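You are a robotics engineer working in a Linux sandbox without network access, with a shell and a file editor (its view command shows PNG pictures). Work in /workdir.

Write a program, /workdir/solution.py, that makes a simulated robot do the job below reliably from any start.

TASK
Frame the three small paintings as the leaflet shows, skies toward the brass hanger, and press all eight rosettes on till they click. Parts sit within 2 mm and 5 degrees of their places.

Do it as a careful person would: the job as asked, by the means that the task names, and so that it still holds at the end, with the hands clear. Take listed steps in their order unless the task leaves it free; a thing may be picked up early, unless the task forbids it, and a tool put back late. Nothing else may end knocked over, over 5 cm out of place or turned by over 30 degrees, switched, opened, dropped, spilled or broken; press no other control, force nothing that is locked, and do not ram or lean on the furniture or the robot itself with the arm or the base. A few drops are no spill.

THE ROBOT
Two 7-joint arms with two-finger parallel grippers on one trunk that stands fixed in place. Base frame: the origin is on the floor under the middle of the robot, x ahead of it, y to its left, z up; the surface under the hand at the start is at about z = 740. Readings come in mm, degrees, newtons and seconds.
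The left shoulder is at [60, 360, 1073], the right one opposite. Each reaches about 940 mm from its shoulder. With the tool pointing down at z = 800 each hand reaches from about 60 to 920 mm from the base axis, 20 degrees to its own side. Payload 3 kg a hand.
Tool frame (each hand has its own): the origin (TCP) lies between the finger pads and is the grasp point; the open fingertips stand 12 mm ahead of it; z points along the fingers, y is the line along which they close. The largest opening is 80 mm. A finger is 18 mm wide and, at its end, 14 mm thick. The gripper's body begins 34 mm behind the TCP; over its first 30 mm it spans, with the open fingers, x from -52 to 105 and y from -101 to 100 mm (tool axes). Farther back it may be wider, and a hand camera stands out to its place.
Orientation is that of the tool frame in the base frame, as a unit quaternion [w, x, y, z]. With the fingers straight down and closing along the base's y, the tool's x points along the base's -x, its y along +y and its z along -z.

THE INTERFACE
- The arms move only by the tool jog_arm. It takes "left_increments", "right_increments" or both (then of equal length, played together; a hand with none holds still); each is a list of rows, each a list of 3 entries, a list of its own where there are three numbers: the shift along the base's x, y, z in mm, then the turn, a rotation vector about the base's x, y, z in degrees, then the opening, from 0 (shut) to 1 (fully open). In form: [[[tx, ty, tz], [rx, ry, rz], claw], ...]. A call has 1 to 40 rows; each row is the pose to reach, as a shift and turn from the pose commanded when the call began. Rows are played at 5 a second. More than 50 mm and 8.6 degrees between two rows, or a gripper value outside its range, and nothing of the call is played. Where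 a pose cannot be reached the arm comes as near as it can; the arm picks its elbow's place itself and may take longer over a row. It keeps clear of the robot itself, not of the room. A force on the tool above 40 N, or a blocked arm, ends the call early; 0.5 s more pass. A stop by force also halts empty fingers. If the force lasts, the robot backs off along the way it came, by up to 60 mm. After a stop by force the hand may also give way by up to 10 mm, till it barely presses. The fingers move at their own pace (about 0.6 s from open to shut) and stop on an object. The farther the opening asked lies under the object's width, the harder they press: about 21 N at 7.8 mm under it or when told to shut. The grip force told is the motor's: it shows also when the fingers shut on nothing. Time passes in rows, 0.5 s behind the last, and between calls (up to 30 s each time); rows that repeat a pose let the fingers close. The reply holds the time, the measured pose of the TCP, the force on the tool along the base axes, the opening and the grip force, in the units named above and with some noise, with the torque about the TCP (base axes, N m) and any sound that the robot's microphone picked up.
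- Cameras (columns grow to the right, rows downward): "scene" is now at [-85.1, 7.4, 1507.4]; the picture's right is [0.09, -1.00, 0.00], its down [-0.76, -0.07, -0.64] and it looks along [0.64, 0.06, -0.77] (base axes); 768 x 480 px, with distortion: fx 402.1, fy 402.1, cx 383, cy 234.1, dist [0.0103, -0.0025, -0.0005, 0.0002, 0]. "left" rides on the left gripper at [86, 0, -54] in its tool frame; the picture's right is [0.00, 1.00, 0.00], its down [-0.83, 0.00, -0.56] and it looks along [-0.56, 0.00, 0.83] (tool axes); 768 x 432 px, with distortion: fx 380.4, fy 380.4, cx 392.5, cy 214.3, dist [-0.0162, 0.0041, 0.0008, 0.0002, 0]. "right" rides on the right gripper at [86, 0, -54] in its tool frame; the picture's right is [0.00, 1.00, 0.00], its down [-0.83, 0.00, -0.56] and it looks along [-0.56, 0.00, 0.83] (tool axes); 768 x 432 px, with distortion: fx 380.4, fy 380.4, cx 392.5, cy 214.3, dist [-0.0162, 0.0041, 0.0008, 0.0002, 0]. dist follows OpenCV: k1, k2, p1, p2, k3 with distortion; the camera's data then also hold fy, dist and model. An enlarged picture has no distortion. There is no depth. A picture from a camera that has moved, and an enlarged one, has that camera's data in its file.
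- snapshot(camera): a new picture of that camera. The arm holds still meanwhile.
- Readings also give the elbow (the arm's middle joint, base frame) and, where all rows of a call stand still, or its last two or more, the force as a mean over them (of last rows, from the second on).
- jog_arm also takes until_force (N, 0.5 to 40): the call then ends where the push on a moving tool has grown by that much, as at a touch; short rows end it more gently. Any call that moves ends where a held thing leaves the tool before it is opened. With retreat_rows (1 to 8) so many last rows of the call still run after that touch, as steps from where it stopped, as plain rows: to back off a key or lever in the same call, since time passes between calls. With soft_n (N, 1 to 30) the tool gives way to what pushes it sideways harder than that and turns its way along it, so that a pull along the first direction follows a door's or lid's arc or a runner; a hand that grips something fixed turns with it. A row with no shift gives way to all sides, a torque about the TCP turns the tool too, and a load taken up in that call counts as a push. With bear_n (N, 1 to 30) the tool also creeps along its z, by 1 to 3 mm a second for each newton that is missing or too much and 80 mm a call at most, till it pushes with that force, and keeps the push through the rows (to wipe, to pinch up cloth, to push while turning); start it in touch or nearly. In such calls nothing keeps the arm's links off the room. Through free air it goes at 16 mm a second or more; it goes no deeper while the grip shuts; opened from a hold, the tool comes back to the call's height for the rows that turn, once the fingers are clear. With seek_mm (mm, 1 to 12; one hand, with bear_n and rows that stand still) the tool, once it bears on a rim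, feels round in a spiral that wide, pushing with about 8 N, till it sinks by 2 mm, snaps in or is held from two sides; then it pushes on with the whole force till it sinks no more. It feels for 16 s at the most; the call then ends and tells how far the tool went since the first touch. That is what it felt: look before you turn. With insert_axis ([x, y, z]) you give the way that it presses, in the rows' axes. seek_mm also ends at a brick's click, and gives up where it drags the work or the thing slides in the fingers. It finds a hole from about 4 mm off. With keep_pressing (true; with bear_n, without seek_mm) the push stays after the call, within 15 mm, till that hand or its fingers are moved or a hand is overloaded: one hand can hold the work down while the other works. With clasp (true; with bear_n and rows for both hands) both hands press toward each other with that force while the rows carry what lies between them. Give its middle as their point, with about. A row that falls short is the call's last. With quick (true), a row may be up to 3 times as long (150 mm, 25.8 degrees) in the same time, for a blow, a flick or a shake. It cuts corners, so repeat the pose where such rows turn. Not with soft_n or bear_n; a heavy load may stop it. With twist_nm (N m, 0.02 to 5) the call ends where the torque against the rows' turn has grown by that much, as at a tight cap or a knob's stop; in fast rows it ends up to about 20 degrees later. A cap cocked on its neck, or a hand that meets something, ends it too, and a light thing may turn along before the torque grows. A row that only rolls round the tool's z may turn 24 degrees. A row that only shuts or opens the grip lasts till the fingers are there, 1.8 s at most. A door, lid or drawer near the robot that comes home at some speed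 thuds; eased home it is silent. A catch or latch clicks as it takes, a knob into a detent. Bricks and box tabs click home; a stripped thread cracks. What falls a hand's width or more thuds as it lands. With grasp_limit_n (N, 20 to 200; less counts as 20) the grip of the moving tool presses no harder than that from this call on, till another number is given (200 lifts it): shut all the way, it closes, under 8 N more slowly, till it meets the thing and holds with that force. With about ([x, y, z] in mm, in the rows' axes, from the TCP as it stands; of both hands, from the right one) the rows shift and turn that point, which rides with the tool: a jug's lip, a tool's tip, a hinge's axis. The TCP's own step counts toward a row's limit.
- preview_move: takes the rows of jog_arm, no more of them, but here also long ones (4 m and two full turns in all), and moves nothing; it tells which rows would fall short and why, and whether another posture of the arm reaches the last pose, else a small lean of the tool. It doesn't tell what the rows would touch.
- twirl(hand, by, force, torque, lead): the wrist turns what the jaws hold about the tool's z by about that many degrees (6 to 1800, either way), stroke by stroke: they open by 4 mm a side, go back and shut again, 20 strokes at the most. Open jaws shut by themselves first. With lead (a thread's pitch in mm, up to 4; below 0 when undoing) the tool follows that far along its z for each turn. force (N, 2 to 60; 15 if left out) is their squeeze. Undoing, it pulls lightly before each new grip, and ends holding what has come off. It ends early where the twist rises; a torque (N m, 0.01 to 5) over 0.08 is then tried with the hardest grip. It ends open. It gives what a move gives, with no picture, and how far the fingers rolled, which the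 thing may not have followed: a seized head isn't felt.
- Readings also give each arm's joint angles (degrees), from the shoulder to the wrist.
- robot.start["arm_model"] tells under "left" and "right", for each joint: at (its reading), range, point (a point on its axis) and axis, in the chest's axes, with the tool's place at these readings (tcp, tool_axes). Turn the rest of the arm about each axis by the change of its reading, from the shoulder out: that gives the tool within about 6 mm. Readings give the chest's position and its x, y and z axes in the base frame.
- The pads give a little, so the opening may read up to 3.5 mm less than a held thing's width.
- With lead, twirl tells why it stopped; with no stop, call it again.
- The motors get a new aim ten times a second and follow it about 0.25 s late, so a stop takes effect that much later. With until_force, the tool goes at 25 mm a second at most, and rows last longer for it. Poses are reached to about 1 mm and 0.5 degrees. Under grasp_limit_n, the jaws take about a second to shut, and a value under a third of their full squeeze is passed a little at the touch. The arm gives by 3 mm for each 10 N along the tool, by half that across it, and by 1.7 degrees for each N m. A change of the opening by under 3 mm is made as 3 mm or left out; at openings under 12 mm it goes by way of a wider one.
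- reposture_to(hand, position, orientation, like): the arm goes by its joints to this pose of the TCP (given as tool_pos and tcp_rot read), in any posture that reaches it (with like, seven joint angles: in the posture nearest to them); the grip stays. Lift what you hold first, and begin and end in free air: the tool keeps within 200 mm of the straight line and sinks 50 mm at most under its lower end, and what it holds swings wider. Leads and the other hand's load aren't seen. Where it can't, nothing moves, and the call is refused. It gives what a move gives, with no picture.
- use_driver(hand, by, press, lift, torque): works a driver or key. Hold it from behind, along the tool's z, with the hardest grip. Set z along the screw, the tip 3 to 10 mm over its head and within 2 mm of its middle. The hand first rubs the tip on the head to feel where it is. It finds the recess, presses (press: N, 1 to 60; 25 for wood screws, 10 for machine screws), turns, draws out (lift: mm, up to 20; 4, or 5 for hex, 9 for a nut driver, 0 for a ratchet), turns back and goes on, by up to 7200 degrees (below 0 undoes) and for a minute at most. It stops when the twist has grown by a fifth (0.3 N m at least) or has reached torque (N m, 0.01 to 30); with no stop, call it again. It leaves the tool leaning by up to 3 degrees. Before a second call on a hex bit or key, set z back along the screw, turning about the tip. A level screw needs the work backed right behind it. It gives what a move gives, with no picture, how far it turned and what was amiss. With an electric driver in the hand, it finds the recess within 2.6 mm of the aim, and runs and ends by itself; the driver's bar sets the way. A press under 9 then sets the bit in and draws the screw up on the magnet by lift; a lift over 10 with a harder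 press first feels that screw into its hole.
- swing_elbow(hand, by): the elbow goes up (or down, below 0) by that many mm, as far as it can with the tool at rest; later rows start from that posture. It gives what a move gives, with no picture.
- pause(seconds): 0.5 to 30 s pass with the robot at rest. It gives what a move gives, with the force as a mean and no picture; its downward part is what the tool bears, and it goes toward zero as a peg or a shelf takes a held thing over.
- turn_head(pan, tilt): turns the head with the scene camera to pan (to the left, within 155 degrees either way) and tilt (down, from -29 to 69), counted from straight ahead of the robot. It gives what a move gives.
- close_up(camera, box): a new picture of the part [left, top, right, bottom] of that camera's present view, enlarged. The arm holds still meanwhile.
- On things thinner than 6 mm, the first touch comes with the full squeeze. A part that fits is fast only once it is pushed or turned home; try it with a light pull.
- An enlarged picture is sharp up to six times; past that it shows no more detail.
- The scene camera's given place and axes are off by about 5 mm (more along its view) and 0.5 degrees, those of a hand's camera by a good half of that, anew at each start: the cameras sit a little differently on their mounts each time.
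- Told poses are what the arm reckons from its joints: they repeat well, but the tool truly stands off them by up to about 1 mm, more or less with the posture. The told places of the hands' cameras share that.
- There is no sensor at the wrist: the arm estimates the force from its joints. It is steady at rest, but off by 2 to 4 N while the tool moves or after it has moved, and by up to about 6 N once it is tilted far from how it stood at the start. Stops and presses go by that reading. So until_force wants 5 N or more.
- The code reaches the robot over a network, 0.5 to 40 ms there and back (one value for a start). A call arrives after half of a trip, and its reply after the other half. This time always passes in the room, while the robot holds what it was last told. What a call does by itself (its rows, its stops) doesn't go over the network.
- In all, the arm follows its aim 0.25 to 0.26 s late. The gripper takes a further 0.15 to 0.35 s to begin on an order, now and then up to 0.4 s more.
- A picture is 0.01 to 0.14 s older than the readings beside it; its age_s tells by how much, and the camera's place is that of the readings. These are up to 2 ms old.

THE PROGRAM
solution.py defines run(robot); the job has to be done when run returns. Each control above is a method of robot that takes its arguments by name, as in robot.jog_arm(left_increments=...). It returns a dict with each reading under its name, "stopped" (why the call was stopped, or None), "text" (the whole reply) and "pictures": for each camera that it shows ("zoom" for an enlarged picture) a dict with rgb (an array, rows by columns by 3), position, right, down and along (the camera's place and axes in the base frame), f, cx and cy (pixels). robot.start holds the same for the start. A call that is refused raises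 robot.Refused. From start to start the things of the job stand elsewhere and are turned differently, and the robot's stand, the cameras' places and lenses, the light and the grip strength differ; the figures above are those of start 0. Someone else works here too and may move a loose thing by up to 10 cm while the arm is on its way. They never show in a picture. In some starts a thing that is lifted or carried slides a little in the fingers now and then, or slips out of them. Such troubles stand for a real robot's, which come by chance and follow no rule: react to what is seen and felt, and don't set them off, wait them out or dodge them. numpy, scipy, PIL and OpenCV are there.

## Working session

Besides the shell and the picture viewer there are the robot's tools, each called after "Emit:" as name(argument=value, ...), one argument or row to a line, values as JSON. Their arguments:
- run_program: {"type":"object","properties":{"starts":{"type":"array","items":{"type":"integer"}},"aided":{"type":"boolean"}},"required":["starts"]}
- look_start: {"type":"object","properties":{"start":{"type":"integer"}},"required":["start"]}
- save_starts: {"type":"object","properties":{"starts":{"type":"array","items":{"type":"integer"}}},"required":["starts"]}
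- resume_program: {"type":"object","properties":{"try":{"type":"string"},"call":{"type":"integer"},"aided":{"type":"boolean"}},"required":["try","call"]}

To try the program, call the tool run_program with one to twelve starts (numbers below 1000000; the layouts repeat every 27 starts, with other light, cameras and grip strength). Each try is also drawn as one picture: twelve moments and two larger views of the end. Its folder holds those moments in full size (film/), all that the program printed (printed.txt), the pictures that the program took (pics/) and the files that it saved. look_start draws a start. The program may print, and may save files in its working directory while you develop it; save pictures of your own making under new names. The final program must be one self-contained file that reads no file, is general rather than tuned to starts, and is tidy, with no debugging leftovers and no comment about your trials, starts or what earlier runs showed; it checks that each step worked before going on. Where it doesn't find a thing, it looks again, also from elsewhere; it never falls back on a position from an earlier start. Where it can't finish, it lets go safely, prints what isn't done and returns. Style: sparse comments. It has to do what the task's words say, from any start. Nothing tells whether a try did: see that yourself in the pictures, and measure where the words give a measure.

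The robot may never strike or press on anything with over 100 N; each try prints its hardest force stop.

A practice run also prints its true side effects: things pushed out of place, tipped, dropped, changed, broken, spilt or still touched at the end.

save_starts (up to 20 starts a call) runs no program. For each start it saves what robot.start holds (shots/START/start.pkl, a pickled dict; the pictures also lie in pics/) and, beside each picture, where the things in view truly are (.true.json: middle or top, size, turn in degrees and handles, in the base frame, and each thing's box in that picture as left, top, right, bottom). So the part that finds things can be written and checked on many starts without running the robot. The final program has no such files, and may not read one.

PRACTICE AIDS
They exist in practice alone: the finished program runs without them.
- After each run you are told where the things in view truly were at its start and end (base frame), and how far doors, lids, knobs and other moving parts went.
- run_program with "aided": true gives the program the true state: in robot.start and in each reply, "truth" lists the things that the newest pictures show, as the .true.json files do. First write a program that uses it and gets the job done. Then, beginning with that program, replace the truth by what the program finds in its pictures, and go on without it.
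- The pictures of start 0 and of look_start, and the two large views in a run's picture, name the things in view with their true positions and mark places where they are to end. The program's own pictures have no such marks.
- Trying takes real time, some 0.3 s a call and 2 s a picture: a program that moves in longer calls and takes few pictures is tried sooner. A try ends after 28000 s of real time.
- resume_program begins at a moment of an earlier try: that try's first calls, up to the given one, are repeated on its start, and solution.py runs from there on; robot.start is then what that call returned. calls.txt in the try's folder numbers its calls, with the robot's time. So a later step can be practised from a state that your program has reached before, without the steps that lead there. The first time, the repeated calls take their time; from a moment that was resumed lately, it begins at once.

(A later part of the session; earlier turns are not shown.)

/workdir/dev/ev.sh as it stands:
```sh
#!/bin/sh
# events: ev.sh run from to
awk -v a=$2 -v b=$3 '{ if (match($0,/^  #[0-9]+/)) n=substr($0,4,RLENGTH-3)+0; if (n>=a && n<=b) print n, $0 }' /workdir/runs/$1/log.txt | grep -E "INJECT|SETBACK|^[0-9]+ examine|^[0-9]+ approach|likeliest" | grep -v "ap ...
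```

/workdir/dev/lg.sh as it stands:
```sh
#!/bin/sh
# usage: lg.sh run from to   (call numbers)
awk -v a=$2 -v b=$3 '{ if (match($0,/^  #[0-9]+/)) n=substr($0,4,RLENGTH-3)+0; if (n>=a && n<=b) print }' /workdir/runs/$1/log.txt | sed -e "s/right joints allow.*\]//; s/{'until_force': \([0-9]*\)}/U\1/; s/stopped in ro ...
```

Emit:
resume_program(
  try="030_start34",
  call=341,
  aided=true,
)

```text
start 34: the program ran to its end; ended at 1028 s after 223 calls; force stops 0; side effects: none; picture: runs/033_start34/film.png
truly, at the start (base frame, mm): small hill painting middle [389.0, -65.0, 744.0], turned -109.0 degrees; small field painting middle [495.0, -188.0, 744.0], turned -158.0 degrees; small moor painting middle [488.0, 158.0, 744.0], turned -124.0 degrees; long frame rail middle [543.0, 407.0, 749.0], turned 100.0 degrees; long frame rail middle [613.0, 510.0, 749.0], turned -90.0 degrees; short frame rail middle [737.0, 358.0, 749.0], turned 2.0 degrees; short frame rail middle [804.0, 448.0, 749.0], turned 1.0 degrees; short frame rail middle [726.0, 524.0, 749.0], turned -21.0 degrees; short frame rail middle [798.0, 632.0, 749.0], turned -174.0 degrees; brass rosette middle [624.0, -44.0, 747.0], turned 110.0 degrees; brass rosette middle [615.0, -132.0, 747.0], turned 36.0 degrees; brass rosette middle [815.0, 49.0, 747.0], turned 117.0 degrees; brass rosette middle [652.0, -198.0, 747.0], turned 124.0 degrees; brass rosette middle [559.0, 38.0, 747.0], turned 114.0 degrees; brass rosette middle [836.0, -133.0, 747.0], turned -177.0 degrees; brass rosette middle [602.0, 16.0, 747.0], turned -143.0 degrees
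truly, at the end (base frame, mm): small hill painting middle [659.0, 255.0, 750.0], turned -90.0 degrees; small field painting middle [660.0, 180.0, 750.0], turned -89.0 degrees; small moor painting middle [660.0, 105.0, 750.0], turned -90.0 degrees; long frame rail middle [609.0, 180.0, 758.0], turned 90.0 degrees; long frame rail middle [710.0, 180.0, 758.0], turned -90.0 degrees; short frame rail middle [659.0, 67.0, 758.0], turned 0.0 degrees; short frame rail middle [659.0, 218.0, 758.0], turned 0.0 degrees; short frame rail middle [659.0, 143.0, 758.0], turned 0.0 degrees; short frame rail middle [659.0, 293.0, 758.0], turned -180.0 degrees; brass rosette middle [624.0, -44.0, 747.0], turned 110.0 degrees; brass rosette middle [615.0, -132.0, 747.0], turned 36.0 degrees; brass rosette middle [815.0, 49.0, 747.0], turned 117.0 degrees; brass rosette middle [652.0, -198.0, 747.0], turned 124.0 degrees; brass rosette middle [659.0, 95.0, 765.0], turned 69.0 degrees; brass rosette middle [836.0, -133.0, 747.0], turned -177.0 degrees; brass rosette middle [528.0, 175.0, 747.0], turned -54.0 degrees
223 144 set_aside ! 87 set_aside ! 87 set_aside ! 87 set_aside ! 87 set_aside ! 90 set_aside ! 87 set_aside ! 87 set_aside ! GAVE UP
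```

```bash
cd /workdir && sh dev/ev.sh 033_start34 0 110 175; grep -E "inspect|approach ros" runs/033_start34/log.txt | sed 's/  */ /g' | cut -c1-170 | sed -n 3,9p
```

```text
10 approach SET_ASIDE rosette at [531.2 99.6 746.7 -0.7] tip 0 foot 0.0 -> [530. 100.] cost 0.5 left tool [531.3 100. 755. -0.7] open 36 grip [ 0. 15. 0.] 
17 INJECTED DROP 37.87644738418964 -74.237219478929
28 examine rosette guess [680. 105. 746.7 0. ] -> rosette at [664.8 104.0 763.1 127.2 ] tip 145 foot 36.7 T [665.0, 104.0, 762.0] yaw 82.0 tilt 145 z [749.0, 775.0] 
28 fit15 likeliest #30 q 0.9 rosette at [664.8 104.0 763.1 127.2 ] tip 145 foot 36.7
28 fit17 likeliest #30 q 0.3 rosette at [661.0 106.0 769.4 164.8] tip 41 foot 33.4
39 approach SET_ASIDE rosette at [664.1 103.8 762.3 128.3] tip 145 foot 35.9 -> [526.0 94.5] cost 5.0 left tool [ 664.4 103.7 780.3 -174.0] open 36 grip [ -6.4 -7.9 144.5] 
46 SETBACK the rosette slipped out of the fingers
58 examine rosette guess [676. 97. 746.7 0. ] -> rosette at [ 655.3 97.5 766.3 -114.0] tip 87 foot 36.8 T [656.0, 97.0, 765.0] yaw 64.0 tilt 87 z [751.0, 778.0] 
58 fit33 likeliest #60 q 0.7 rosette at [ 655.3 97.5 766.3 -114.0] tip 87 foot 36.8
58 fit35 likeliest #60 q 0.5 rosette at [659.6 97.2 770.7 64.9] tip 93 foot 43.6
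69 approach SET_ASIDE rosette at [ 655.2 97.2 765.6 -114.6] tip 87 foot 36.1 -> [528.0 122.3 ] cost 3.8 left tool [655.6 97.2 781.6 -24.4 ] open 36 grip [-1.4 7.5 86.9] 
73 SETBACK the fingers did not close on the rosette alone
83 examine rosette guess [676. 93. 746.7 0. ] -> rosette at [ 656.2 97.8 766.6 -115.5] tip 87 foot 37.0 T [657.0, 97.0, 765.0] yaw 63.0 tilt 87 z [751.0, 778.0] 
83 fit49 likeliest #85 q 0.8 rosette at [ 656.2 97.8 766.6 -115.5] tip 87 foot 37.0
83 fit51 likeliest #85 q 0.3 rosette at [657.9 97. 763.2 160. ] tip 150 foot 36.0
94 approach SET_ASIDE rosette at [ 656.1 96.9 765.3 -115.7] tip 87 foot 35.7 -> [528.0 97.3] cost 4.6 left tool [656.2 97.0 782.7 -25.5 ] open 36 grip [-1.3 7.6 76.7] 
98 SETBACK the fingers did not close on the rosette alone
108 examine rosette guess [ 656.1 96.9 765.3 -115.7] -> rosette at [ 656.6 96.6 765.8 -115.9] tip 87 foot 36.3 T [658.0, 96.0, 765.0] yaw 63.0 tilt 87 z [751.0, 778.0] 
108 fit65 likeliest #110 q 0.8 rosette at [ 656.6 96.6 765.8 -115.9] tip 87 foot 36.3
108 fit67 likeliest #110 q 0.3 rosette at [ 657.9 96.0 764.4 -117.5] tip 162 foot 34.3
 fit18 inspect rosette q 0.87 d [ 0.5 -0.98 0.28 -0.23 -0.33 -1.42] at [660.31 103.43 767.77 -40.32] truth [665.0, 104.0, 762.0] yaw 82.0 tilt 145 z [749.0, 775.0]
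 fit19 approach rosette q 0.80 d [-1.83 2.15 -0.43 0.03 -0.38 0.99] at [662.34 103.56 769.75 -41.36] truth [665.0, 104.0, 762.0] yaw 82.0 tilt 145 z [749.0, 775.0]
 fit36 inspect rosette q 0.79 d [ 0.34 -0.74 -0.05 -0.17 -0.64 -0.09] at [ 661.37 94.52 765.24 -173.1 ] truth [656.0, 97.0, 765.0] yaw 64.0 tilt 87 z [751.0, 778.0]
 fit37 approach rosette q 0.77 d [-0.11 0.23 -0.17 0.31 0.19 0.08] at [ 661.58 94.55 765.51 -175.35] truth [656.0, 97.0, 765.0] yaw 64.0 tilt 87 z [751.0, 778.0]
 fit52 inspect rosette q 0.78 d [ 0.89 -1.13 -0.29 -0.56 -0.15 -0.02] at [ 662.2 94.09 765.01 -168.5 ] truth [657.0, 97.0, 765.0] yaw 63.0 tilt 87 z [751.0, 778.0]
 fit53 approach rosette q 0.87 d [-0.08 -0.05 -0.09 0.55 -0.29 -0.31] at [ 662.3 94.1 765.02 -175.18] truth [657.0, 97.0, 765.0] yaw 63.0 tilt 87 z [751.0, 778.0]
 fit68 inspect rosette q 0.79 d [ 0.13 -0.21 -0.14 -0.29 -0.14 0.43] at [ 662.74 93.59 765.24 -170.8 ] truth [658.0, 96.0, 765.0] yaw 63.0 tilt 87 z [751.0, 778.0]
```

```bash
cd /workdir && ls && wc -l src/* && sh dev/lg.sh 033_start34 40 100 200
```

```text
__pycache__
build.sh
dev
exp
exp.sh
pics
runs
shots
solution.py
src
start0
tmp
  288 src/a_geom.py
  400 src/b_vision.py
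  344 src/c_plan.py
  740 src/d_job.py
  101 src/z_debug.py
 1873 total
 #41 jog_ l n7 [ 0.26 -0.11 -20. ] U7 -> [664.9, 104.2, 780.9] w 35.6 F [-2.0, -1.2, -0.3] t 624.5 
 #42 jog_ l n3 [0.46 0.47 0.59] -> [665.9, 104.3, 780.8] w 17.8 F [-0.6, -0.3, -0.7] t 625.6 
 #43 jog_ l n3 [ 0. 0. 12.] -> [665.3, 104.7, 793.3] w 17.8 F [0.1, -0.5, -0.3] t 626.8 
 fit20 measure_load rosette q 0.55 d [-0.05 -0.12 -0.28 -0.24 -0.17 -5.14] at [660.94 103.71 780.63 -34.99] 
 fit21 measure_load rosette q 0.76 d [-0.81 0.04 -0.7 2.02 1.42 8.37] at [662.4 104.25 782.42 -49.93] 
measure_load tool in part [ -4.05 7.38 -7.5 -136.88 79.74 40.5 ] tip 147 (2.7s)
 #46 jog_ l n20 [-143.8 -16.11 -17.44] -> [621.7, 100.0, 808.8] w 0.0 F [0.5, 0.9, 0.4] t 630.9 stopped in row 7 (left hand): the held thing left the tool; the commanded pose is now the measured one
SETBACK the rosette slipped out of the fingers
 #47 paus r n1 0 -> [350.0, -649.9, 999.9] w 80.1 F [-1.2, -0.2, 0.6] t 632.5 
 #48 jog_ l n3 [ 0. 0. 51.2] -> [621.5, 100.4, 860.3] w 0.0 F [-0.5, -0.8, -2.5] t 633.6 
 #49 jog_ l n26 [-226.25 458. 116.42] -> [394.7, 558.3, 975.8] w 79.9 F [1.9, -1.9, 1.9] t 640.2 
 #50 jog_ l n6 [-44.7 91.7 24.2] -> [350.6, 649.8, 1000.7] w 79.9 F [1.2, 0.4, 1.3] t 641.9 
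 #51 repo l n1 0 -> [350.3, 650.2, 999.9] w 79.9 F [-1.4, 1.6, -0.3] t 643.2 
 #54 jog_ l n26 [ 260.25 -455.75 -121.83] -> [610.4, 194.2, 878.3] w 79.9 F [0.6, 1.5, 0.0] t 649.2 
 #55 jog_ l n6 [ 52.2 -90.9 -24.6] -> [661.8, 102.8, 853.5] w 79.9 F [-2.0, -0.5, 1.4] t 651.0 
 #58 jog_ l n13 [-8.77 -0.96 0.2 ] -> [654.0, 102.2, 854.1] w 79.9 F [0.5, 1.1, -1.8] t 658.1 
 fit22 <genexpr> rosette q 0.74 d [-1.65 1.91 -0.23 -0.52 -0.21 -1.24] at [ 662.4 96.04 768. -176.5 ] 
 fit23 <genexpr> rosette q 0.84 d [ 0.02 0.02 0. -0.2 0.29 -0.11] at [ 661.51 94.85 766.03 -174.07] 
 fit24 <genexpr> rosette q 0.38 d [ 1.24 0.26 2.22 1.27 -0.01 6.21] at [661.38 104.11 769.12 -35.79] 
 fit25 <genexpr> rosette q 0.52 d [ -1.24 -0.86 0. -0. -0.01 -25.6 ] at [659.73 106.95 767.79 -95.34] 
 fit26 <genexpr> rosette q 0.27 d [ -2.29 -1.81 0.26 -0.67 2.42 -13.45] at [660.49 99.57 769.54 132.72] 
 fit27 <genexpr> rosette q 0.46 d [-0.75 0.57 -0.63 -1.89 0.17 1.23] at [659.88 97.04 770.99 117.08] 
 fit28 <genexpr> rosette q 0.69 d [ 0.4 0.07 0.02 -0.04 -0.27 1.6 ] at [ 662.26 95.75 768.09 -164.91] 
 fit29 <genexpr> rosette q 0.82 d [ 1.77 -1.87 0.26 0.49 0.17 0.72] at [ 661.47 94.87 766.1 -175.12] 
 fit30 <genexpr> rosette q 0.66 d [-0.72 2.32 -0.16 0.2 -0.96 12.47] at [653.51 99.97 771.01 164.02] 
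 fit31 <genexpr> rosette q 0.46 d [-2.2 -1.39 -0.07 1.43 -0.47 -0.26] at [ 652.98 98.9 767.3 -166.93] 
examine rosette guess [676. 97. 746.7 0. ] -> rosette at [ 655.38 97.55 766.36 -114.03] tip 87 foot 36.8 truth [656.0, 97.0, 765.0] yaw 64.0 tilt 87 z [751.0, 778.0] (20.7s)
 fit33 likeliest #60 q 0.79 rosette at [ 655.38 97.55 766.36 -114.03] tip 87 foot 36.8
 fit35 likeliest #60 q 0.56 rosette at [659.62 97.23 770.7 64.95] tip 93 foot 43.6
 #61 jog_ l n2 [0. 0. 5.9] -> [653.9, 102.4, 859.5] w 79.9 F [-0.1, 1.6, -0.9] t 663.5 
 #62 jog_ l n26 [-253.25 456.33 117.08] -> [400.6, 558.4, 977.3] w 79.9 F [1.3, 0.4, 1.2] t 669.2 
 #63 jog_ l n6 [-50.6 91.6 22.7] -> [350.1, 650.6, 999.2] w 79.9 F [-1.5, -2.1, 0.9] t 670.9 
 #64 repo l n1 0 -> [349.9, 650.1, 999.8] w 79.9 F [-0.8, 0.1, 0.5] t 672.1 
survey 8 loose of 8, 1 examined (32.1s)
choose SET_ASIDE rosette at [ 655.38 97.55 766.36 -114.03] tip 87 foot 36.8 -> [528.02 122.28] cost 3.6 left tool [655.38 97.55 780.36 -23.78] open 36 grip [-1.21 7.4 87.15] (1.0s)
choose SET_ASIDE rosette at [ 655.38 97.55 766.36 -114.03] tip 87 foot 36.8 -> [528.02 122.28] cost 3.6 left tool [655.38 97.55 780.36 -23.78] open 36 grip [-1.21 7.4 87.15] (1.0s)
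 #65 jog_ l n26 [ 254.57 -460.46 -124.53] -> [605.2, 188.9, 875.5] w 79.9 F [0.3, -1.0, -0.4] t 679.8 
 #66 jog_ l n6 [ 50.18 -91.35 -25.14] -> [654.9, 97.8, 850.0] w 79.9 F [-0.9, -1.5, 0.3] t 681.5 
 fit36 inspect rosette q 0.79 d [ 0.34 -0.74 -0.05 -0.17 -0.64 -0.09] at [ 661.37 94.52 765.24 -173.1 ] truth [656.0, 97.0, 765.0] yaw 64.0 tilt 87 z [751.0, 778.0]
 #68 jog_ l n5 [ 0.38 -0.51 -48.4 ] -> [655.0, 97.7, 802.0] w 36.3 F [0.4, 0.4, -0.9] t 684.6 
 #69 jog_ l n2 [ 0.28 -0.41 -0.4 ] U8 -> [655.8, 97.6, 801.2] w 36.3 F [-0.2, 1.1, 0.0] t 685.5 
 fit37 approach rosette q 0.77 d [-0.11 0.23 -0.17 0.31 0.19 0.08] at [ 661.58 94.55 765.51 -175.35] truth [656.0, 97.0, 765.0] yaw 64.0 tilt 87 z [751.0, 778.0]
approach SET_ASIDE rosette at [ 655.28 97.29 765.6 -114.68] tip 87 foot 36.1 -> [528.04 122.3 ] cost 3.8 left tool [655.68 97.21 781.6 -24.4 ] open 36 grip [-1.4 7.56 86.93] (8.6s)
 #71 jog_ l n6 [ 0.4 -0.08 -20. ] U7 -> [655.8, 97.4, 781.9] w 36.3 F [-0.2, -0.8, 2.9] t 687.4 
 #72 jog_ l n3 [0.12 0.19 0.3 ] -> [656.7, 95.7, 786.6] w 0.0 F [-0.7, 0.1, 10.0] t 688.5 
 #73 jog_ l n3 [0. 0. 0.] -> [656.6, 95.8, 786.4] w 36.1 F [1.0, 0.2, 0.3] t 690.6 
SETBACK the fingers did not close on the rosette alone
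 #74 jog_ l n4 [ 0. 0. 73.6] -> [655.7, 97.2, 855.3] w 36.1 F [0.0, -1.3, -0.8] t 692.0 
 #75 jog_ l n26 [-254.75 460.67 120.58] -> [400.7, 557.7, 976.5] w 80.1 F [0.7, 0.8, -0.1] t 698.3 
 #76 jog_ l n6 [-50.7 92.3 23.5] -> [350.1, 650.4, 999.5] w 80.1 F [-0.1, -0.6, -0.5] t 700.1 
 #79 jog_ l n26 [ 254.71 -459.03 -121.5 ] -> [605.7, 191.2, 877.4] w 80.1 F [-0.5, 1.5, -0.6] t 706.0 
 #80 jog_ l n6 [ 50.05 -91.64 -23.7 ] -> [655.2, 99.3, 853.8] w 80.1 F [1.0, 1.2, 0.4] t 707.7 
 #83 jog_ l n14 [-5.24 -8.28 -0.1 ] -> [650.5, 91.1, 854.8] w 80.1 F [-2.4, 0.1, 0.8] t 714.6 
 fit38 <genexpr> rosette q 0.86 d [-0.95 0.42 0.06 0.13 0.52 0.27] at [ 662.33 94.92 766.29 -173.12] 
 fit39 <genexpr> rosette q 0.77 d [ 0. 0.01 0.01 0.01 0.03 -0.04] at [ 661.93 94.04 765.79 -173.82] 
 fit40 <genexpr> rosette q 0.24 d [-1.25 -3.53 1.28 -0.62 -3.23 8.14] at [660.78 91.41 766.15 -2.36] 
 fit41 <genexpr> rosette q 0.51 d [ 0.15 0.09 -0.12 -0.18 0.09 0.11] at [659.86 93.64 769.38 6.74] 
 fit42 <genexpr> rosette q 0.29 d [-2.49 -2.14 0.67 0.95 3.63 2.81] at [660.66 91.7 766.84 -30.44] 
 fit43 <genexpr> rosette q 0.48 d [-0.11 -0.01 0.02 -0.39 1.05 -0.23] at [659.32 93.95 769.02 -28.08] 
 fit44 <genexpr> rosette q 0.86 d [-0.02 0.02 0.01 0.01 0.04 -0.09] at [ 662.34 94.93 766.28 -173.44] 
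 fit45 <genexpr> rosette q 0.78 d [ 0.94 -0.38 -0.03 -0.08 -0.49 -0.28] at [ 661.93 94.03 765.79 -173.76] 
 fit46 <genexpr> rosette q 0.44 d [-0.2 1.93 -1.3 -2. -1.84 -4. ] at [662.09 95.18 767.83 62.71] 
 fit47 <genexpr> rosette q 0.24 d [-1.63 0.67 -0.25 -0.47 -4.73 -1.87] at [662.47 95.65 766.07 60.87] 
examine rosette guess [676. 93. 746.7 0. ] -> rosette at [ 656.29 97.8 766.6 -115.59] tip 87 foot 37.0 truth [657.0, 97.0, 765.0] yaw 63.0 tilt 87 z [751.0, 778.0] (16.9s)
 fit49 likeliest #85 q 0.82 rosette at [ 656.29 97.8 766.6 -115.59] tip 87 foot 37.0
 fit51 likeliest #85 q 0.38 rosette at [657.98 97. 763.21 160. ] tip 150 foot 36.0
 #86 jog_ l n2 [0. 0. 5.2] -> [650.2, 91.4, 859.4] w 80.1 F [-1.7, -1.3, -0.3] t 719.5 
 #87 jog_ l n26 [-250.17 465.5 117.17] -> [399.7, 557.4, 976.8] w 80.1 F [-0.4, -0.5, 0.7] t 725.2 
 #88 jog_ l n6 [-49.7 92.6 23.2] -> [349.8, 649.7, 1000.0] w 80.1 F [-0.1, 0.5, 0.6] t 727.0 
 #89 repo l n1 0 -> [349.7, 650.4, 999.9] w 80.1 F [0.8, -0.6, -0.6] t 728.2 
survey 8 loose of 8, 1 examined (28.3s)
choose SET_ASIDE rosette at [ 656.29 97.8 766.6 -115.59] tip 87 foot 37.0 -> [528.01 97.26] cost 4.2 left tool [656.29 97.8 781.98 -25.39] open 36 grip [-1.15 7.42 77.31] (1.0s)
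choose SET_ASIDE rosette at [ 656.29 97.8 766.6 -115.59] tip 87 foot 37.0 -> [528.01 97.26] cost 4.2 left tool [656.29 97.8 781.98 -25.39] open 36 grip [-1.15 7.42 77.31] (0.9s)
 #90 jog_ l n26 [ 246.34 -456.16 -124.16] -> [596.4, 194.2, 875.3] w 80.1 F [-1.3, 1.2, -1.6] t 735.8 
 #91 jog_ l n6 [ 48.91 -91.19 -24.39] -> [645.5, 102.5, 851.7] w 80.1 F [-0.4, 2.0, -1.1] t 737.5 
 fit52 inspect rosette q 0.78 d [ 0.89 -1.13 -0.29 -0.56 -0.15 -0.02] at [ 662.2 94.09 765.01 -168.5 ] truth [657.0, 97.0, 765.0] yaw 63.0 tilt 87 z [751.0, 778.0]
 #93 jog_ l n5 [ 10.67 -5.53 -48.93] -> [656.2, 97.3, 802.1] w 35.6 F [-1.2, 1.3, -0.2] t 740.7 
 #94 jog_ l n2 [-0.03 -0.33 0.67] U8 -> [656.0, 96.4, 802.7] w 35.6 F [-0.6, 1.5, -1.1] t 741.6 
 fit53 approach rosette q 0.87 d [-0.08 -0.05 -0.09 0.55 -0.29 -0.31] at [ 662.3 94.1 765.02 -175.18] truth [657.0, 97.0, 765.0] yaw 63.0 tilt 87 z [751.0, 778.0]
approach SET_ASIDE rosette at [ 656.17 96.97 765.39 -115.74] tip 87 foot 35.7 -> [528.05 97.31] cost 4.6 left tool [656.23 97.04 782.77 -25.5 ] open 36 grip [-1.31 7.69 76.74] (8.1s)
 #96 jog_ l n6 [ 0.06 0.07 -20. ] U7 -> [656.1, 96.9, 782.8] w 35.6 F [0.0, 0.5, -0.4] t 743.5 
 #97 jog_ l n3 [-0.13 -0.14 0.03] -> [656.6, 96.5, 786.6] w 0.0 F [-0.8, 1.0, 4.3] t 744.6 
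 #98 jog_ l n3 [0. 0. 0.] -> [656.4, 96.7, 786.1] w 36.1 F [0.9, 1.1, -0.9] t 746.6 
SETBACK the fingers did not close on the rosette alone
 #99 jog_ l n4 [ 0. 0. 73.9] -> [656.0, 97.1, 856.9] w 36.1 F [-1.2, -0.5, -0.4] t 747.9 
 #100 jog_ l n26 [-255. 460.75 119.25] -> [401.2, 558.1, 976.6] w 79.9 F [0.5, 1.8, -2.8] t 754.5 
```

```bash
cd /workdir && cat src/d_job.py
```

```text
# ---------------------------------------------------------------- the robot

class Setback(Exception):
    """A step did not work."""


class Arm:
    def __init__(self, robot, hand):
        self.robot, self.hand = robot, hand
        self.error = SAME
        self.held = self.rest_joints = self.view = None
        self.clicked = False
        self.read(robot.start)
        self.opening = min(80, self.width)

    def read(self, reply):
        w, x, y, z = reply[self.hand + "_tcp_rot"]
        turn = Rotation.from_quat([x, y, z, w]).as_rotvec(degrees=True)
        self.pose = self.aim = frame(reply[self.hand + "_tool_pos"], turn)
        self.width = reply[self.hand + "_gripper_width"]
        self.joints = np.array(reply[self.hand + "_joint angles"])
        self.listen(reply)

    def listen(self, reply):
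        self.clicked |= bool(re.search(r"heard:.*(snap|click)", reply["text"]))

    def is_empty(self):
        return self.width < 9

    def play(self, poses, **options):
        """Go through the poses, one a row; tells whether a touch ended the move."""
        for first in range(0, len(poses), 26):
            batch = poses[first:first + 26]
            rows = [[(pose - self.aim)[:3, 3].tolist(), turn_of(pose @ inv(self.aim)).tolist(), self.opening / 80]
                    for pose in batch]
            reply = self.robot.jog_arm(**{self.hand + "_increments": rows}, **options)
            self.read(reply)
            if self.held and self.is_empty():
                raise Setback(f"the {self.held.shape.name} slipped out of the fingers")
            if reply["stopped"] and options:
                return True
            distance, angle = gap(self.pose, batch[-1])
            if reply["stopped"] or distance > 10 or angle > 2.5:
                raise Setback(f"the {self.hand} arm did not get there: {reply['stopped']}")
            if options:
                self.aim = batch[-1]
        return False

    def move(self, *goals, step=30, **options):
        poses = [self.pose]
        for goal in goals:
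            poses += between(self.hand, poses[-1], goal, step)
        return self.play(poses[1:] + poses[-1:], **options)

    def lift(self, by, **options):
        return self.move(raised(self.pose, by), **options)

    def press(self, *depths):
        """Press down harder and harder until there is a click."""
        for depth in depths:
            if not self.clicked:
                self.play([raised(self.pose, -depth * share) for share in (0.4, 0.6, 0.8, 0.9, 1, 1, 1, 0, 0)],
                          until_force=28)

    def sink(self, goal, top, bottom, sway):
        """Go down to a pose, swaying to all sides between two heights over it so as not to snag."""
        phases = np.arange(2 * (top - bottom)) * np.pi / 3
        sways = [flat(*sway * np.sin(a) * np.array([np.cos(0.3 * a), np.sin(0.3 * a)]), top - 0.5 * k) @ goal
                 for k, a in enumerate(phases)]
        return (self.move(raised(goal, top), step=3.5, until_force=9) or self.play(sways, until_force=14)
                or self.move(raised(goal, -1), step=2.5, until_force=9))

    def set_jaws(self, opening):
        self.opening = min(80, opening)
        try:
            self.play([self.pose] * 3)
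        except Setback:     # a jolt of the jaws can trip the force stop
            self.play([self.pose] * 3)

    def let_go(self):
        self.held = None
        self.set_jaws(self.width + RELEASE + 1)

    def leave(self, held, rub=False):
        """Let go, rise and shut the fingers. A light part may cling to a pad unless it is rubbed off."""
        self.let_go()
        if rub:
            self.lift(-2.5, until_force=8)
        self.lift(45)
        self.set_jaws(0)
        if not self.is_empty():
            self.held = held
            raise Setback(f"the {held.shape.name} clings to a finger")

    def travel(self, goal, terrain):
        """Go to a pose over the terrain; the way down is the caller's."""
        points = gripper_points(round(max(self.width, 0 if self.held else self.opening)))
        if self.held:
            points = np.vstack([points, apply(self.held.pose, skin(self.held.shape.bulk, 4, 0)),
                                apply(self.held.pose, self.held.shape.hull)])
        self.move(*route(self.hand, self.pose, goal, points, terrain))

    def rise(self):
        """Draw the empty hand up and away from the work."""
        if self.opening == 0 and not self.is_empty():
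            self.let_go()
        if self.pose[2, 3] < 855:
            self.lift(860 - self.pose[2, 3])
        self.opening = 80

    def park(self, terrain):
        goal = flat(350, 650 * SIDE[self.hand], 1000) @ DOWN
        if gap(self.pose, goal)[0] > 20:
            with suppress(Setback):
                self.rise()
                self.travel(goal, terrain)
        if self.rest_joints is None:
            self.rest_joints = self.joints
        elif np.abs(self.joints - self.rest_joints).max() > 12:
            self.read(self.robot.reposture_to(hand=self.hand, position=goal[:3, 3].tolist(),
                                              orientation=[0, 0, 1, 0], like=self.rest_joints.tolist()))

    def look(self):
        reply = self.robot.snapshot(camera=self.hand)
        self.listen(reply)
        self.view = View(reply["pictures"][self.hand], self.error)
        return self.view

    def look_from(self, pose, terrain):
        self.opening = 80
        self.travel(pose, terrain)
        return self.look()

    def look_closely(self, point, zoom):
        """An enlarged picture about a point, after look() at the same pose."""
        half = np.divide(self.view.size, 2 * zoom)
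        centre = np.clip(self.view.project(point), half, self.view.size - half)
        reply = self.robot.close_up(camera=self.hand, box=[*(centre - half).tolist(), *(centre + half).tolist()])
        self.listen(reply)
        return View(reply["pictures"]["zoom"], self.error)

    def fingers(self):
        return [Thing(make_fingers(self.width), self.pose)]

    def load(self):
        return Thing(self.held.shape, self.pose @ self.held.pose)

    def measure_load(self, view, others, play=0.7):
        """Find how the held part sits in the fingers; a larger slide needs better evidence."""
        kind, load, blockers = self.held.shape, self.load(), [*self.fingers(), *others]
        if kind is ROSETTE:
            view = self.look_closely(middle(load), 3)
        pivot = (apply(inv(load.pose), self.pose[:3, 3])[0], 0, kind.size[2] - 4)
        fits = []
        for handicap, spread in ((0, (0.2,) * 6), (0.1, (5, play, 2, play, 3, play)),
                                 (0.22, (14, 3, 5, 3, 10, 4)), (0.25, (30, 3, 8, 3, 20, 4))):
            if all(support < 0.9 - 1.5 * handicap for _, support in fits):
                spread = (*spread[:5], 19) if kind is ROSETTE else spread
                pose, support = locate_one(view, load, spread, blockers, pivot)
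                fits.append((pose, support - handicap))
        if is_tipped(load):
            fits += [(pose, support - 0.15) for pose, support in locate_fallen(view, load, blockers)]
        pose, support = max(fits, key=lambda fit: fit[1])
        if support < 0.25:
            raise Setback(f"the {kind.name} cannot be made out in the fingers")
        self.held = Thing(kind, inv(self.pose) @ pose)

    def centre_camera(self):
        """A held part lies midway between the fingers; what the camera shows beside that is its error."""
        pinch = (apply(inv(self.held.pose), (0, 0, 0))[0], 0, self.held.shape.size[2] - 4)
        shift = np.clip(-0.5 * apply(self.held.pose, pinch)[1], -0.7, 0.7)
        self.error = flat(shift) @ self.error
        self.held = self.held._replace(pose=flat(y=shift) @ self.held.pose)


# ---------------------------------------------------------------- the job

# Heights over the seat: where a part meets the frame, where it may snag, and where it counts as in.
FITS = {LONG_RAIL: (25.5, 8, 2.6), SHORT_RAIL: (18, 13, 2.6), ROSETTE: (7.5, 0, 3.8),
        **dict.fromkeys(PAINTINGS, (3, 0, 1.8))}
PATIENCE = 14


class Job:
    def __init__(self, robot):
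        self.robot = robot
        self.arms = {hand: Arm(robot, hand) for hand in SIDE}
        self.scene_error = SAME
        self.board = self.leaflet = None
        self.slots, self.placed, self.loose = [], [], []
        self.clicks = 0
        self.refined = []       # parts as a hand's camera measured them
        self.examined = []      # parts that only a hand's camera made out
        self.suspect = None     # the last part whose place came into doubt
        self.wary = False
        self.before = None      # the last top view in which no part was missing
        self.tried = []         # grasps that came to nothing
        self.viewpoints = itertools.cycle([(45, -30), (-45, 20), (0, 70)])

    # -- what stands where

    def on_board(self, things):
        return [Thing(shape, self.board @ pose) for shape, pose in things]

    def assembly(self):
        return self.on_board([Thing(BOARD, SAME), *self.placed])

    def fixtures(self):
        things = [Thing(LEAFLET_BULK, self.leaflet)] if self.leaflet is not None else []
        if self.board is not None:
            things += [Thing(CLEATS, self.board), *self.assembly()]
        return things

    def terrain(self, without=None):
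        return Terrain(self.fixtures() + [part for part in self.loose if part is not without])

    def open_slots(self):
        return [slot for slot in self.slots if not any(slot is done for done in self.placed)]

    def missing(self):
        return Counter(slot.shape for slot in self.open_slots()) - Counter(part.shape for part in self.loose)

    def is_known(self, part, eye):
        """Whether a known part lies just where an eye would see this one."""
        return any(same_place(other, part._replace(pose=along_ray(eye, middle(part), middle(other)[2]) @ part.pose))
                   for other in self.loose + self.on_board(self.placed))

    def is_hidden(self, part, view):
        return share_shown(view, part, [LEAFLET_CARD._replace(pose=self.leaflet @ LEAFLET_CARD.pose)]) < 0.7

    def forget(self, part):
        for parts in (self.loose, self.refined, self.examined):
            parts[:] = [other for other in parts if not same_place(other, part)]

    # -- looking

    def park(self, but=None):
        for arm in self.arms.values():
            if arm is not but:
                arm.park(self.terrain())

    def scene_picture(self, points):
        wide = View(self.robot.start["pictures"]["scene"], self.scene_error)
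        pixels = np.clip(wide.project(points), 0, np.subtract(wide.size, 1))
        reply = self.robot.close_up(camera="scene", box=[*pixels.min(0).tolist(), *pixels.max(0).tolist()])
        return reply["pictures"]["zoom"]

    def table_view(self):
        self.park()
        return View(stitch([self.scene_picture(corners(box((255, 1035), span, (TABLE, TABLE + 18))))
                            for span in ((70, 770), (-640, 110))]), self.scene_error)

    def overviews(self):
        """The table as the hands' cameras see it from high up."""
        for arm, (x, y, turn) in itertools.product(self.arms.values(), ((680, 200, 45), (720, 100, -30))):
            self.park(but=arm)
            yield arm.look_from(vantage(arm.hand, (x, y * SIDE[arm.hand], TABLE), 330, turn), self.terrain())

    def survey(self):
        """Find all loose parts. While one is in doubt, whatever is new is left to a hand's camera."""
        top = TopView(self.table_view())
        top.blank(self.fixtures() + self.examined, 2)
        earlier, self.loose = self.loose, list(self.examined)
        self.loose += [next((known for known in self.refined if same_place(known, part)), part)
                       for part in find_parts(top, self.missing())
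                       if not self.wary or any(same_place(old, part) for old in earlier)]
        self.wary = False
        for kind in sorted(self.missing().elements(), key=lambda kind: -kind.size[0]):
            buried = [part for part in earlier if part.shape is kind and self.is_buried(part)]
            self.loose += buried[:1]
            if not buried:
                any(self.examine(*guess) for guess in self.guesses(kind, top))
        if not self.missing():
            self.before = top
        self.park()

    def doubt(self, part):
        self.forget(part)
        self.suspect, self.wary = part, True

    def is_buried(self, part):
        """Whether a fallen part may hide one that was seen before."""
        return (not any(same_place(part, other) for other in self.loose)
                and any(overlap(part, other, 8) for other in self.loose if not lies_flat(other)))

    def guesses(self, kind, top):
        """Where a missing part may lie, the likeliest first, each with the eye that saw it there."""
        if self.before:
            news = top.changes(self.before)
            news.blank(self.loose + self.on_board(slot for slot in self.placed if slot.shape is kind), 0)
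            yield from ((Thing(kind, pose), top.view.eye) for pose, _ in news.hints(kind, 2))
        if self.suspect and self.suspect.shape is kind:
            yield self.suspect, middle(self.suspect) + (0, 0, 1000)
        for top in itertools.chain([top], map(TopView, self.overviews())):
            top.blank(self.fixtures() + self.loose, 2)
            yield from ((Thing(kind, pose), top.view.eye) for pose, _ in top.hints(kind, 3))

    def examine(self, guess, eye):
        """Look from two sides for a part, however it lies; tells whether it is there."""
        def plausible(part):
            return (terrain.bears(part) and not self.is_known(part, arm.view.eye)
                    and (kind is not ROSETTE or is_brass(arm.view, middle(part))))

        kind, terrain = guess.shape, self.terrain()
        starts = [Thing(kind, along_ray(eye, middle(guess), TABLE + kind.size[2] / 2 + z) @ guess.pose)
                  for z in (2, 17, 32)]
        arm = self.arms["left" if middle(guess)[1] > 0 else "right"]
        self.park(but=arm)
        looks, parts = [], []
        for turn in next(self.viewpoints):
            view = arm.look_from(vantage(arm.hand, middle(starts[1]), 90, turn), terrain)
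            blockers = arm.fingers() + self.loose + self.assembly()
            rough = candidates(view, blockers, starts, plausible) + parts
            if kind is ROSETTE:
                view = arm.look_closely(middle((rough + starts[1:])[0]), 3)
            looks.append((view, blockers))
            parts = candidates(view, blockers, rough[:1], plausible) + (parts if kind is ROSETTE else rough)
        support, part = max((borne_out(part, looks) for part in parts), key=lambda fit: fit[0], default=(0, None))
        if support < (0.56 if kind is ROSETTE else 0.64):
            return False
        self.examined.append(sky_first(view, part))
        self.loose.append(self.examined[-1])
        return True
< truncated lines 324-417 >
...*means)])

    def plan_rescue(self, part, hands=SIDE):
        """Nudge a fallen painting home if it is nearly there, else set the part aside."""
        nudges = [plan_nudge(part, self.board @ slot.pose, hands, self.dislike)._replace(slot=slot)
                  for slot in self.open_slots() if slot.shape is part.shape and slot.shape in PAINTINGS]
        return cheapest([self.plan_aside(part, hands), *nudges])

    def plan_fit(self, part, slots, hands=SIDE):
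        terrain = self.terrain(part)
        options = [(cost, slot, seat) for cost, slot in slots for seat in self.on_board([slot])
                   if slot.shape is part.shape
                   and not any(in_the_way(seat, other) for other in self.loose if other is not part)]
        plan = best_plan("fit", part, grasps(part, terrain, hands, self.dislike),
                         [(cost, seat) for cost, _, seat in options], terrain)
        return plan._replace(slot=next((slot for _, slot, seat in options if seat is plan.slot), None))

    def choose(self):
        """The next move: right a fallen part, clear the frame's way, fit a part or make it easier to take."""
        plan = cheapest(self.plan_rescue(part) for part in self.loose if not lies_flat(part))
        if plan.cost < np.inf:
            return plan
        kind = self.open_slots()[0].shape
        kinds = PAINTINGS if kind in PAINTINGS else (kind,)
        slots = [slot for slot in self.open_slots() if slot.shape in kinds]
        seats = self.on_board(slots)
        parts = [part for part in self.loose if part.shape in kinds and lies_flat(part)]
        if not parts:
            return NO_PLAN
        obstacles = [part for part in self.loose
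                     if part.shape not in kinds and any(in_the_way(seat, part) for seat in seats)]
        if not obstacles:
            bare = Terrain(self.fixtures())
            least = [min(cost + best_goal(hand, grip, seat, bare)[0] for hand in SIDE for cost, grip in grips(kind))
                     for seat in seats]
            supply = np.mean([part.pose[1, 3] for part in parts])
            costs = [-abs(seat.pose[1, 3] - supply) / 400 - easiest for seat, easiest in zip(seats, least)]
            plan = cheapest(self.plan_fit(part, list(zip(costs, slots))) for part in parts)
            if plan.cost < 5:
                return plan
        return cheapest(map(self.plan_aside, obstacles or parts))

    # -- handling

    def inspect(self, arm, view, part):
        """Measure a part and its neighbours with the hand's camera."""
        found = None
        for other in [other for other in self.loose if overlap(part, other, 45)]:
            rest = [thing for thing in self.loose if thing is not other]
            seen, support = relocate(view, other, 13, arm.fingers() + rest + self.assembly())
            seen = sky_first(view, settle(seen, view.eye))
            sure = other is not part or any(same_place(other, known) for known in self.examined)
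            if self.is_hidden(other, view):
                found = other if other is part and sure else found
            elif support > (0.5 if sure else 0.58 if other.shape is ROSETTE else 0.72):
                if lies_flat(seen) or not lies_flat(other):
                    self.loose = [*rest, seen]
                    self.refined.insert(0, seen)
                    found = seen if other is part else found
        if found is None:
            raise Setback(f"the {part.shape.name} does not lie as it seemed to")
        return found

    def approach(self, arm, plan):
        """Bring the open fingers over a part, and plan anew with what the hand's camera shows."""
        view = arm.look_from(plan.grasp.pose @ flat(z=-70), self.terrain())
        part, hands = self.inspect(arm, view, plan.part), [arm.hand]
        plan = self.plan_fit(part, [(0, plan.slot)], hands) if plan.act == "fit" else self.plan_rescue(part, hands)
        if plan.cost == np.inf:
            raise Setback(f"the {part.shape.name} needs another grip")
        arm.opening = min(80, plan.grasp.opening or 40)
        arm.travel(raised(plan.grasp.pose, 20), self.terrain())
        arm.move(raised(plan.grasp.pose, 20), until_force=8)
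        view = arm.look()
        if self.is_hidden(part, view):
            return plan
        seen, support = relocate(view, part, 8, arm.fingers() + self.assembly())
        shift = apply(along_ray(view.eye, middle(seen), middle(part)[2]), middle(seen)) - middle(part)
        if support < 0.45 or norm(shift) > 5:
            raise Setback(f"the {part.shape.name} is not where it was")
        return plan._replace(grasp=plan.grasp._replace(pose=frame(shift) @ plan.grasp.pose))

    def pick(self, arm, plan):
        part, kind, grasp = plan.part, plan.part.shape, plan.grasp
        arm.move(raised(grasp.pose, 16), grasp.pose, step=4, until_force=7)
        if gap(arm.pose, grasp.pose)[0] > 3:
            raise Setback(f"the fingers met something beside the {kind.name}")
        arm.set_jaws(0)
        under, over = (10, 6 if kind in RAILS else 1.5) if is_tipped(part) else (3.5, 1.5)
        if not -under < arm.width - kind.size[1] < over:
            arm.set_jaws(grasp.opening)
            raise Setback(f"the fingers did not close on the {kind.name} alone")
        arm.held = Thing(kind, inv(grasp.grip))
        arm.lift(12, step=6)
        try:
            arm.measure_load(arm.look(), self.assembly(), play=2)
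            if lies_flat(part) and gap(arm.held.pose, inv(grasp.grip))[0] > 8 + kind.size[0] / 40:
                raise Setback(f"the {kind.name} lies askew in the fingers")
        except Setback:
            arm.move(grasp.pose, until_force=6)
            arm.leave(arm.held)
            raise
        if lies_flat(part):
            arm.centre_camera()

    def drag(self, arm, plan, depth=2.5, step=5):
        arm.set_jaws(plan.grasp.opening)
        arm.move(raised(plan.grasp.pose, 7), until_force=7)
        arm.move(raised(plan.grasp.pose, -5), step=2, until_force=6)
        pressing = raised(arm.pose, -depth)
        arm.move(pressing, *(slide @ pressing for slide in plan.goal), step=step, until_force=7 * depth)
        arm.lift(20)

    def nudge(self, arm, plan):
        self.drag(arm, plan, depth=3.5, step=2.5)
        arm.lift(25)
        self.confirm(arm, plan.slot, plan.slot.pose)

    def roll(self, arm, plan):
        arm.set_jaws(0)
        if not arm.move(plan.grasp.pose, step=4, until_force=7):
            arm.move(plan.goal @ plan.grasp.pose, step=3, until_force=12)
        arm.lift(25)

    def flip(self, arm, plan):
        poses = swing(plan.goal, arm.held.shape, inv(arm.held.pose))
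        arm.travel(raised(poses[0], 10), self.terrain())
        self.doubt(Thing(arm.held.shape, plan.goal))
        arm.held = None
        arm.move(*poses, step=8, until_force=25)
        arm.let_go()

    def set_aside(self, arm, plan=None):
        """Put the held part on a free spot, as nearly upright as the grip allows."""
        load, terrain = arm.load(), self.terrain()
        ways = [Grasp(0, arm.hand, arm.pose, None, inv(arm.held.pose))]
        spots = self.free_spots(load.shape, terrain)
        plan = NO_PLAN if is_tipped(load) else best_plan("set_aside", load, ways, spots, terrain)
        if plan.cost == np.inf:
            plan = plan_turn(load, ways, spots, terrain)
        if plan.cost == np.inf:
            raise Setback(f"there is no room for the {load.shape.name}")
        tool = plan.goal @ inv(arm.held.pose)
        arm.travel(raised(tool, 12), terrain)
        arm.move(raised(tool, -1), until_force=6)
        load = arm.load()
        arm.leave(arm.held, rub=load.shape is ROSETTE)
        self.loose.append(load)
        if is_tipped(load):
            self.doubt(load)

    def measure_board(self, arm, view, newcomer):
        blockers = [*arm.fingers(), newcomer]
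        group = [Thing(BOARD, SAME), *self.placed]
        pose, support = locate(view, group, self.board, (4, 4, 1.2, 0.3, 0.3, 1), blockers)
        if support < 0.5:
            wider = locate(view, group, self.board, (10, 10, 6, 2, 2, 3), blockers)
            pose, support = wider if wider[1] > support + 0.1 else (pose, support)
        if support < 0.35:
            raise Setback("the frame cannot be made out")
        self.board = level(pose) if pose[2, 3] < TABLE + 3 else pose
        return pose

    def sight(self, arm, twin):
        """The seat of the held part as the hand's camera sees it, and how the part's rim lies against it."""
        view = arm.look()
        arm.measure_load(view, self.assembly())
        seat = turned_like(self.measure_board(arm, view, arm.load()) @ twin, arm.load())
        return seat, rim_miss(seat, arm.load())

    def line_up(self, arm, twin, height):
        """Bring the held part to a height right over its seat, by sight."""
        seat = self.board @ twin
        arm.travel(raised(seat, height) @ inv(arm.held.pose), self.terrain())
        for _ in range(4):
            if arm.move(raised(seat, height) @ inv(arm.held.pose), until_force=8):
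                arm.lift(10)
            seat, miss = self.sight(arm, twin)
            if norm(miss[:, :2], axis=1).max() < 1 and np.ptp(miss[:, 2]) < 2:
                break
        return seat

    def lower(self, arm, twin):
        """Set the held part on its seat; tells whether it went in."""
        entry, top, allowed = FITS[arm.held.shape]
        seat = self.line_up(arm, twin, entry + 6)
        arm.move(raised(seat, entry + 3) @ inv(arm.held.pose), until_force=8)
        for sway in (1.5, 2.5):
            arm.sink(seat @ inv(arm.held.pose), top, allowed - 1, sway)
            if arm.held.shape is ROSETTE and arm.clicked:
                return True
            seen, miss = self.sight(arm, twin)
            if miss[:, 2].max() < allowed:
                return True
            top = miss[:, 2].max() + 1.5
            seat = seen @ level(inv(seen) @ arm.load().pose, 0)
            arm.move(raised(seat, top) @ inv(arm.held.pose), step=3)
        arm.lift(entry + 6 - top, step=6)
        return False

    def fit(self, arm, plan):
        slot, twin = plan.slot, inv(self.board) @ plan.goal
        arm.clicked = False
        if not any(self.lower(arm, twin) for _ in range(3)):
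            raise Setback(f"the {slot.shape.name} does not go in")
        held, arm.held = arm.held, None
        self.doubt(Thing(slot.shape, self.board @ twin))
        try:
            self.snap_on(arm, held) if slot.shape is ROSETTE else arm.leave(held)
        finally:
            snapped = slot.shape is ROSETTE and arm.clicked and not arm.held
            if snapped:
                self.clicks += 1
                self.accept(slot)
        if not snapped:
            self.confirm(arm, slot, twin)

    def snap_on(self, arm, held):
        """Press a rosette home: first as it is held, then with the shut fingertips."""
        crown = apply(arm.pose @ held.pose, (0, 0, ROSETTE.size[2]))
        tool = frame(crown - apply(arm.pose, (0, 0, 12))) @ arm.pose
        arm.press(15)
        arm.leave(held)
        if not arm.clicked:
            arm.move(raised(tool, 6), raised(tool, -3), step=3, until_force=8)
            arm.press(13, 17, 21)
            arm.lift(35)

    def looks_seated(self, arm, view, kind, twin):
        seat = self.measure_board(arm, view, Thing(kind, self.board @ twin)) @ twin
        spread = (3, 3, 4, 2, 2, 19 if kind is ROSETTE else 2)
        pose, support = locate_one(view, Thing(kind, seat), spread, arm.fingers() + self.assembly())
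        miss = rim_miss(seat, Thing(kind, pose))
        return support > 0.55 and norm(miss[:, :2], axis=1).max() < 2 and miss[:, 2].max() < 1.7

    def confirm(self, arm, slot, twin):
        """See that a part sits on its seat with the hand off; two more looks settle a doubt."""
        arm.opening = 80
        arm.lift(15, step=6)
        if not self.looks_seated(arm, arm.look(), slot.shape, twin):
            for turn in (45, -30):
                view = arm.look_from(vantage(arm.hand, (self.board @ twin)[:3, 3], 90, turn), self.terrain())
                if not self.looks_seated(arm, view, slot.shape, twin):
                    raise Setback(f"the {slot.shape.name} does not sit right")
        self.accept(slot)

    def accept(self, slot):
        self.placed.append(slot)
        self.suspect, self.wary = None, False

    # -- the whole

    def empty_hands(self):
        for arm in self.arms.values():
            if arm.held:
                arm.read(self.robot.pause(seconds=1))
            if arm.held and arm.is_empty():
                self.doubt(arm.load())
                arm.held = None
            elif arm.held:
                self.set_aside(arm)

    def step(self):
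        self.empty_hands()
        self.survey()
        plan = self.choose()
        if plan.cost == np.inf:
            if self.examined:
                self.doubt(self.examined[0])
            raise Setback("the next part is not to be seen or cannot be gripped")
        arm = self.arms[plan.grasp.hand]
        try:
            plan = self.approach(arm, plan)
            if plan.grasp.grip is not None:
                self.pick(arm, plan)
        except Setback:
            self.tried.append(plan.grasp.pose)
            self.doubt(plan.part)
            raise
        self.forget(plan.part)
        if not arm.held:
            self.tried.append(plan.grasp.pose)
            self.doubt(plan.part)
        getattr(self, plan.act)(arm, plan)

    def withdraw(self):
        troubles = Setback, self.robot.Refused
        with suppress(*troubles):
            self.empty_hands()
        for arm in self.arms.values():
            with suppress(*troubles):
                if arm.held:
                    arm.move(raised(arm.pose, TABLE + 13 - arm.pose[2, 3]), until_force=6)
                    arm.let_go()
            with suppress(*troubles):
                arm.park(self.terrain())

    def work(self):
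        idle = 0
        while idle < PATIENCE and (self.open_slots() or not self.slots):
            done = len(self.placed)
            try:
                self.step() if self.slots else self.prepare()
            except (Setback, self.robot.Refused) as trouble:
                self.note(trouble)
            idle = 0 if len(self.placed) > done else idle + 1
        self.withdraw()

    def note(self, trouble):
        print("Setback:", trouble)

    def report(self):
        undone = [f"{count} x {kind.name} not fitted"
                  for kind, count in Counter(slot.shape for slot in self.open_slots()).items()]
        silent = sum(slot.shape is ROSETTE for slot in self.placed) - self.clicks
        undone += [f"{silent} x rosette not clicked"] * bool(silent)
        undone += ["the frame and its leaflet were not made out"] * (not self.slots)
        print("Not done: " + ", ".join(undone) if undone else "The frame is assembled.")


def run(robot):
    job = Job(robot)
    job.work()
    job.report()
```

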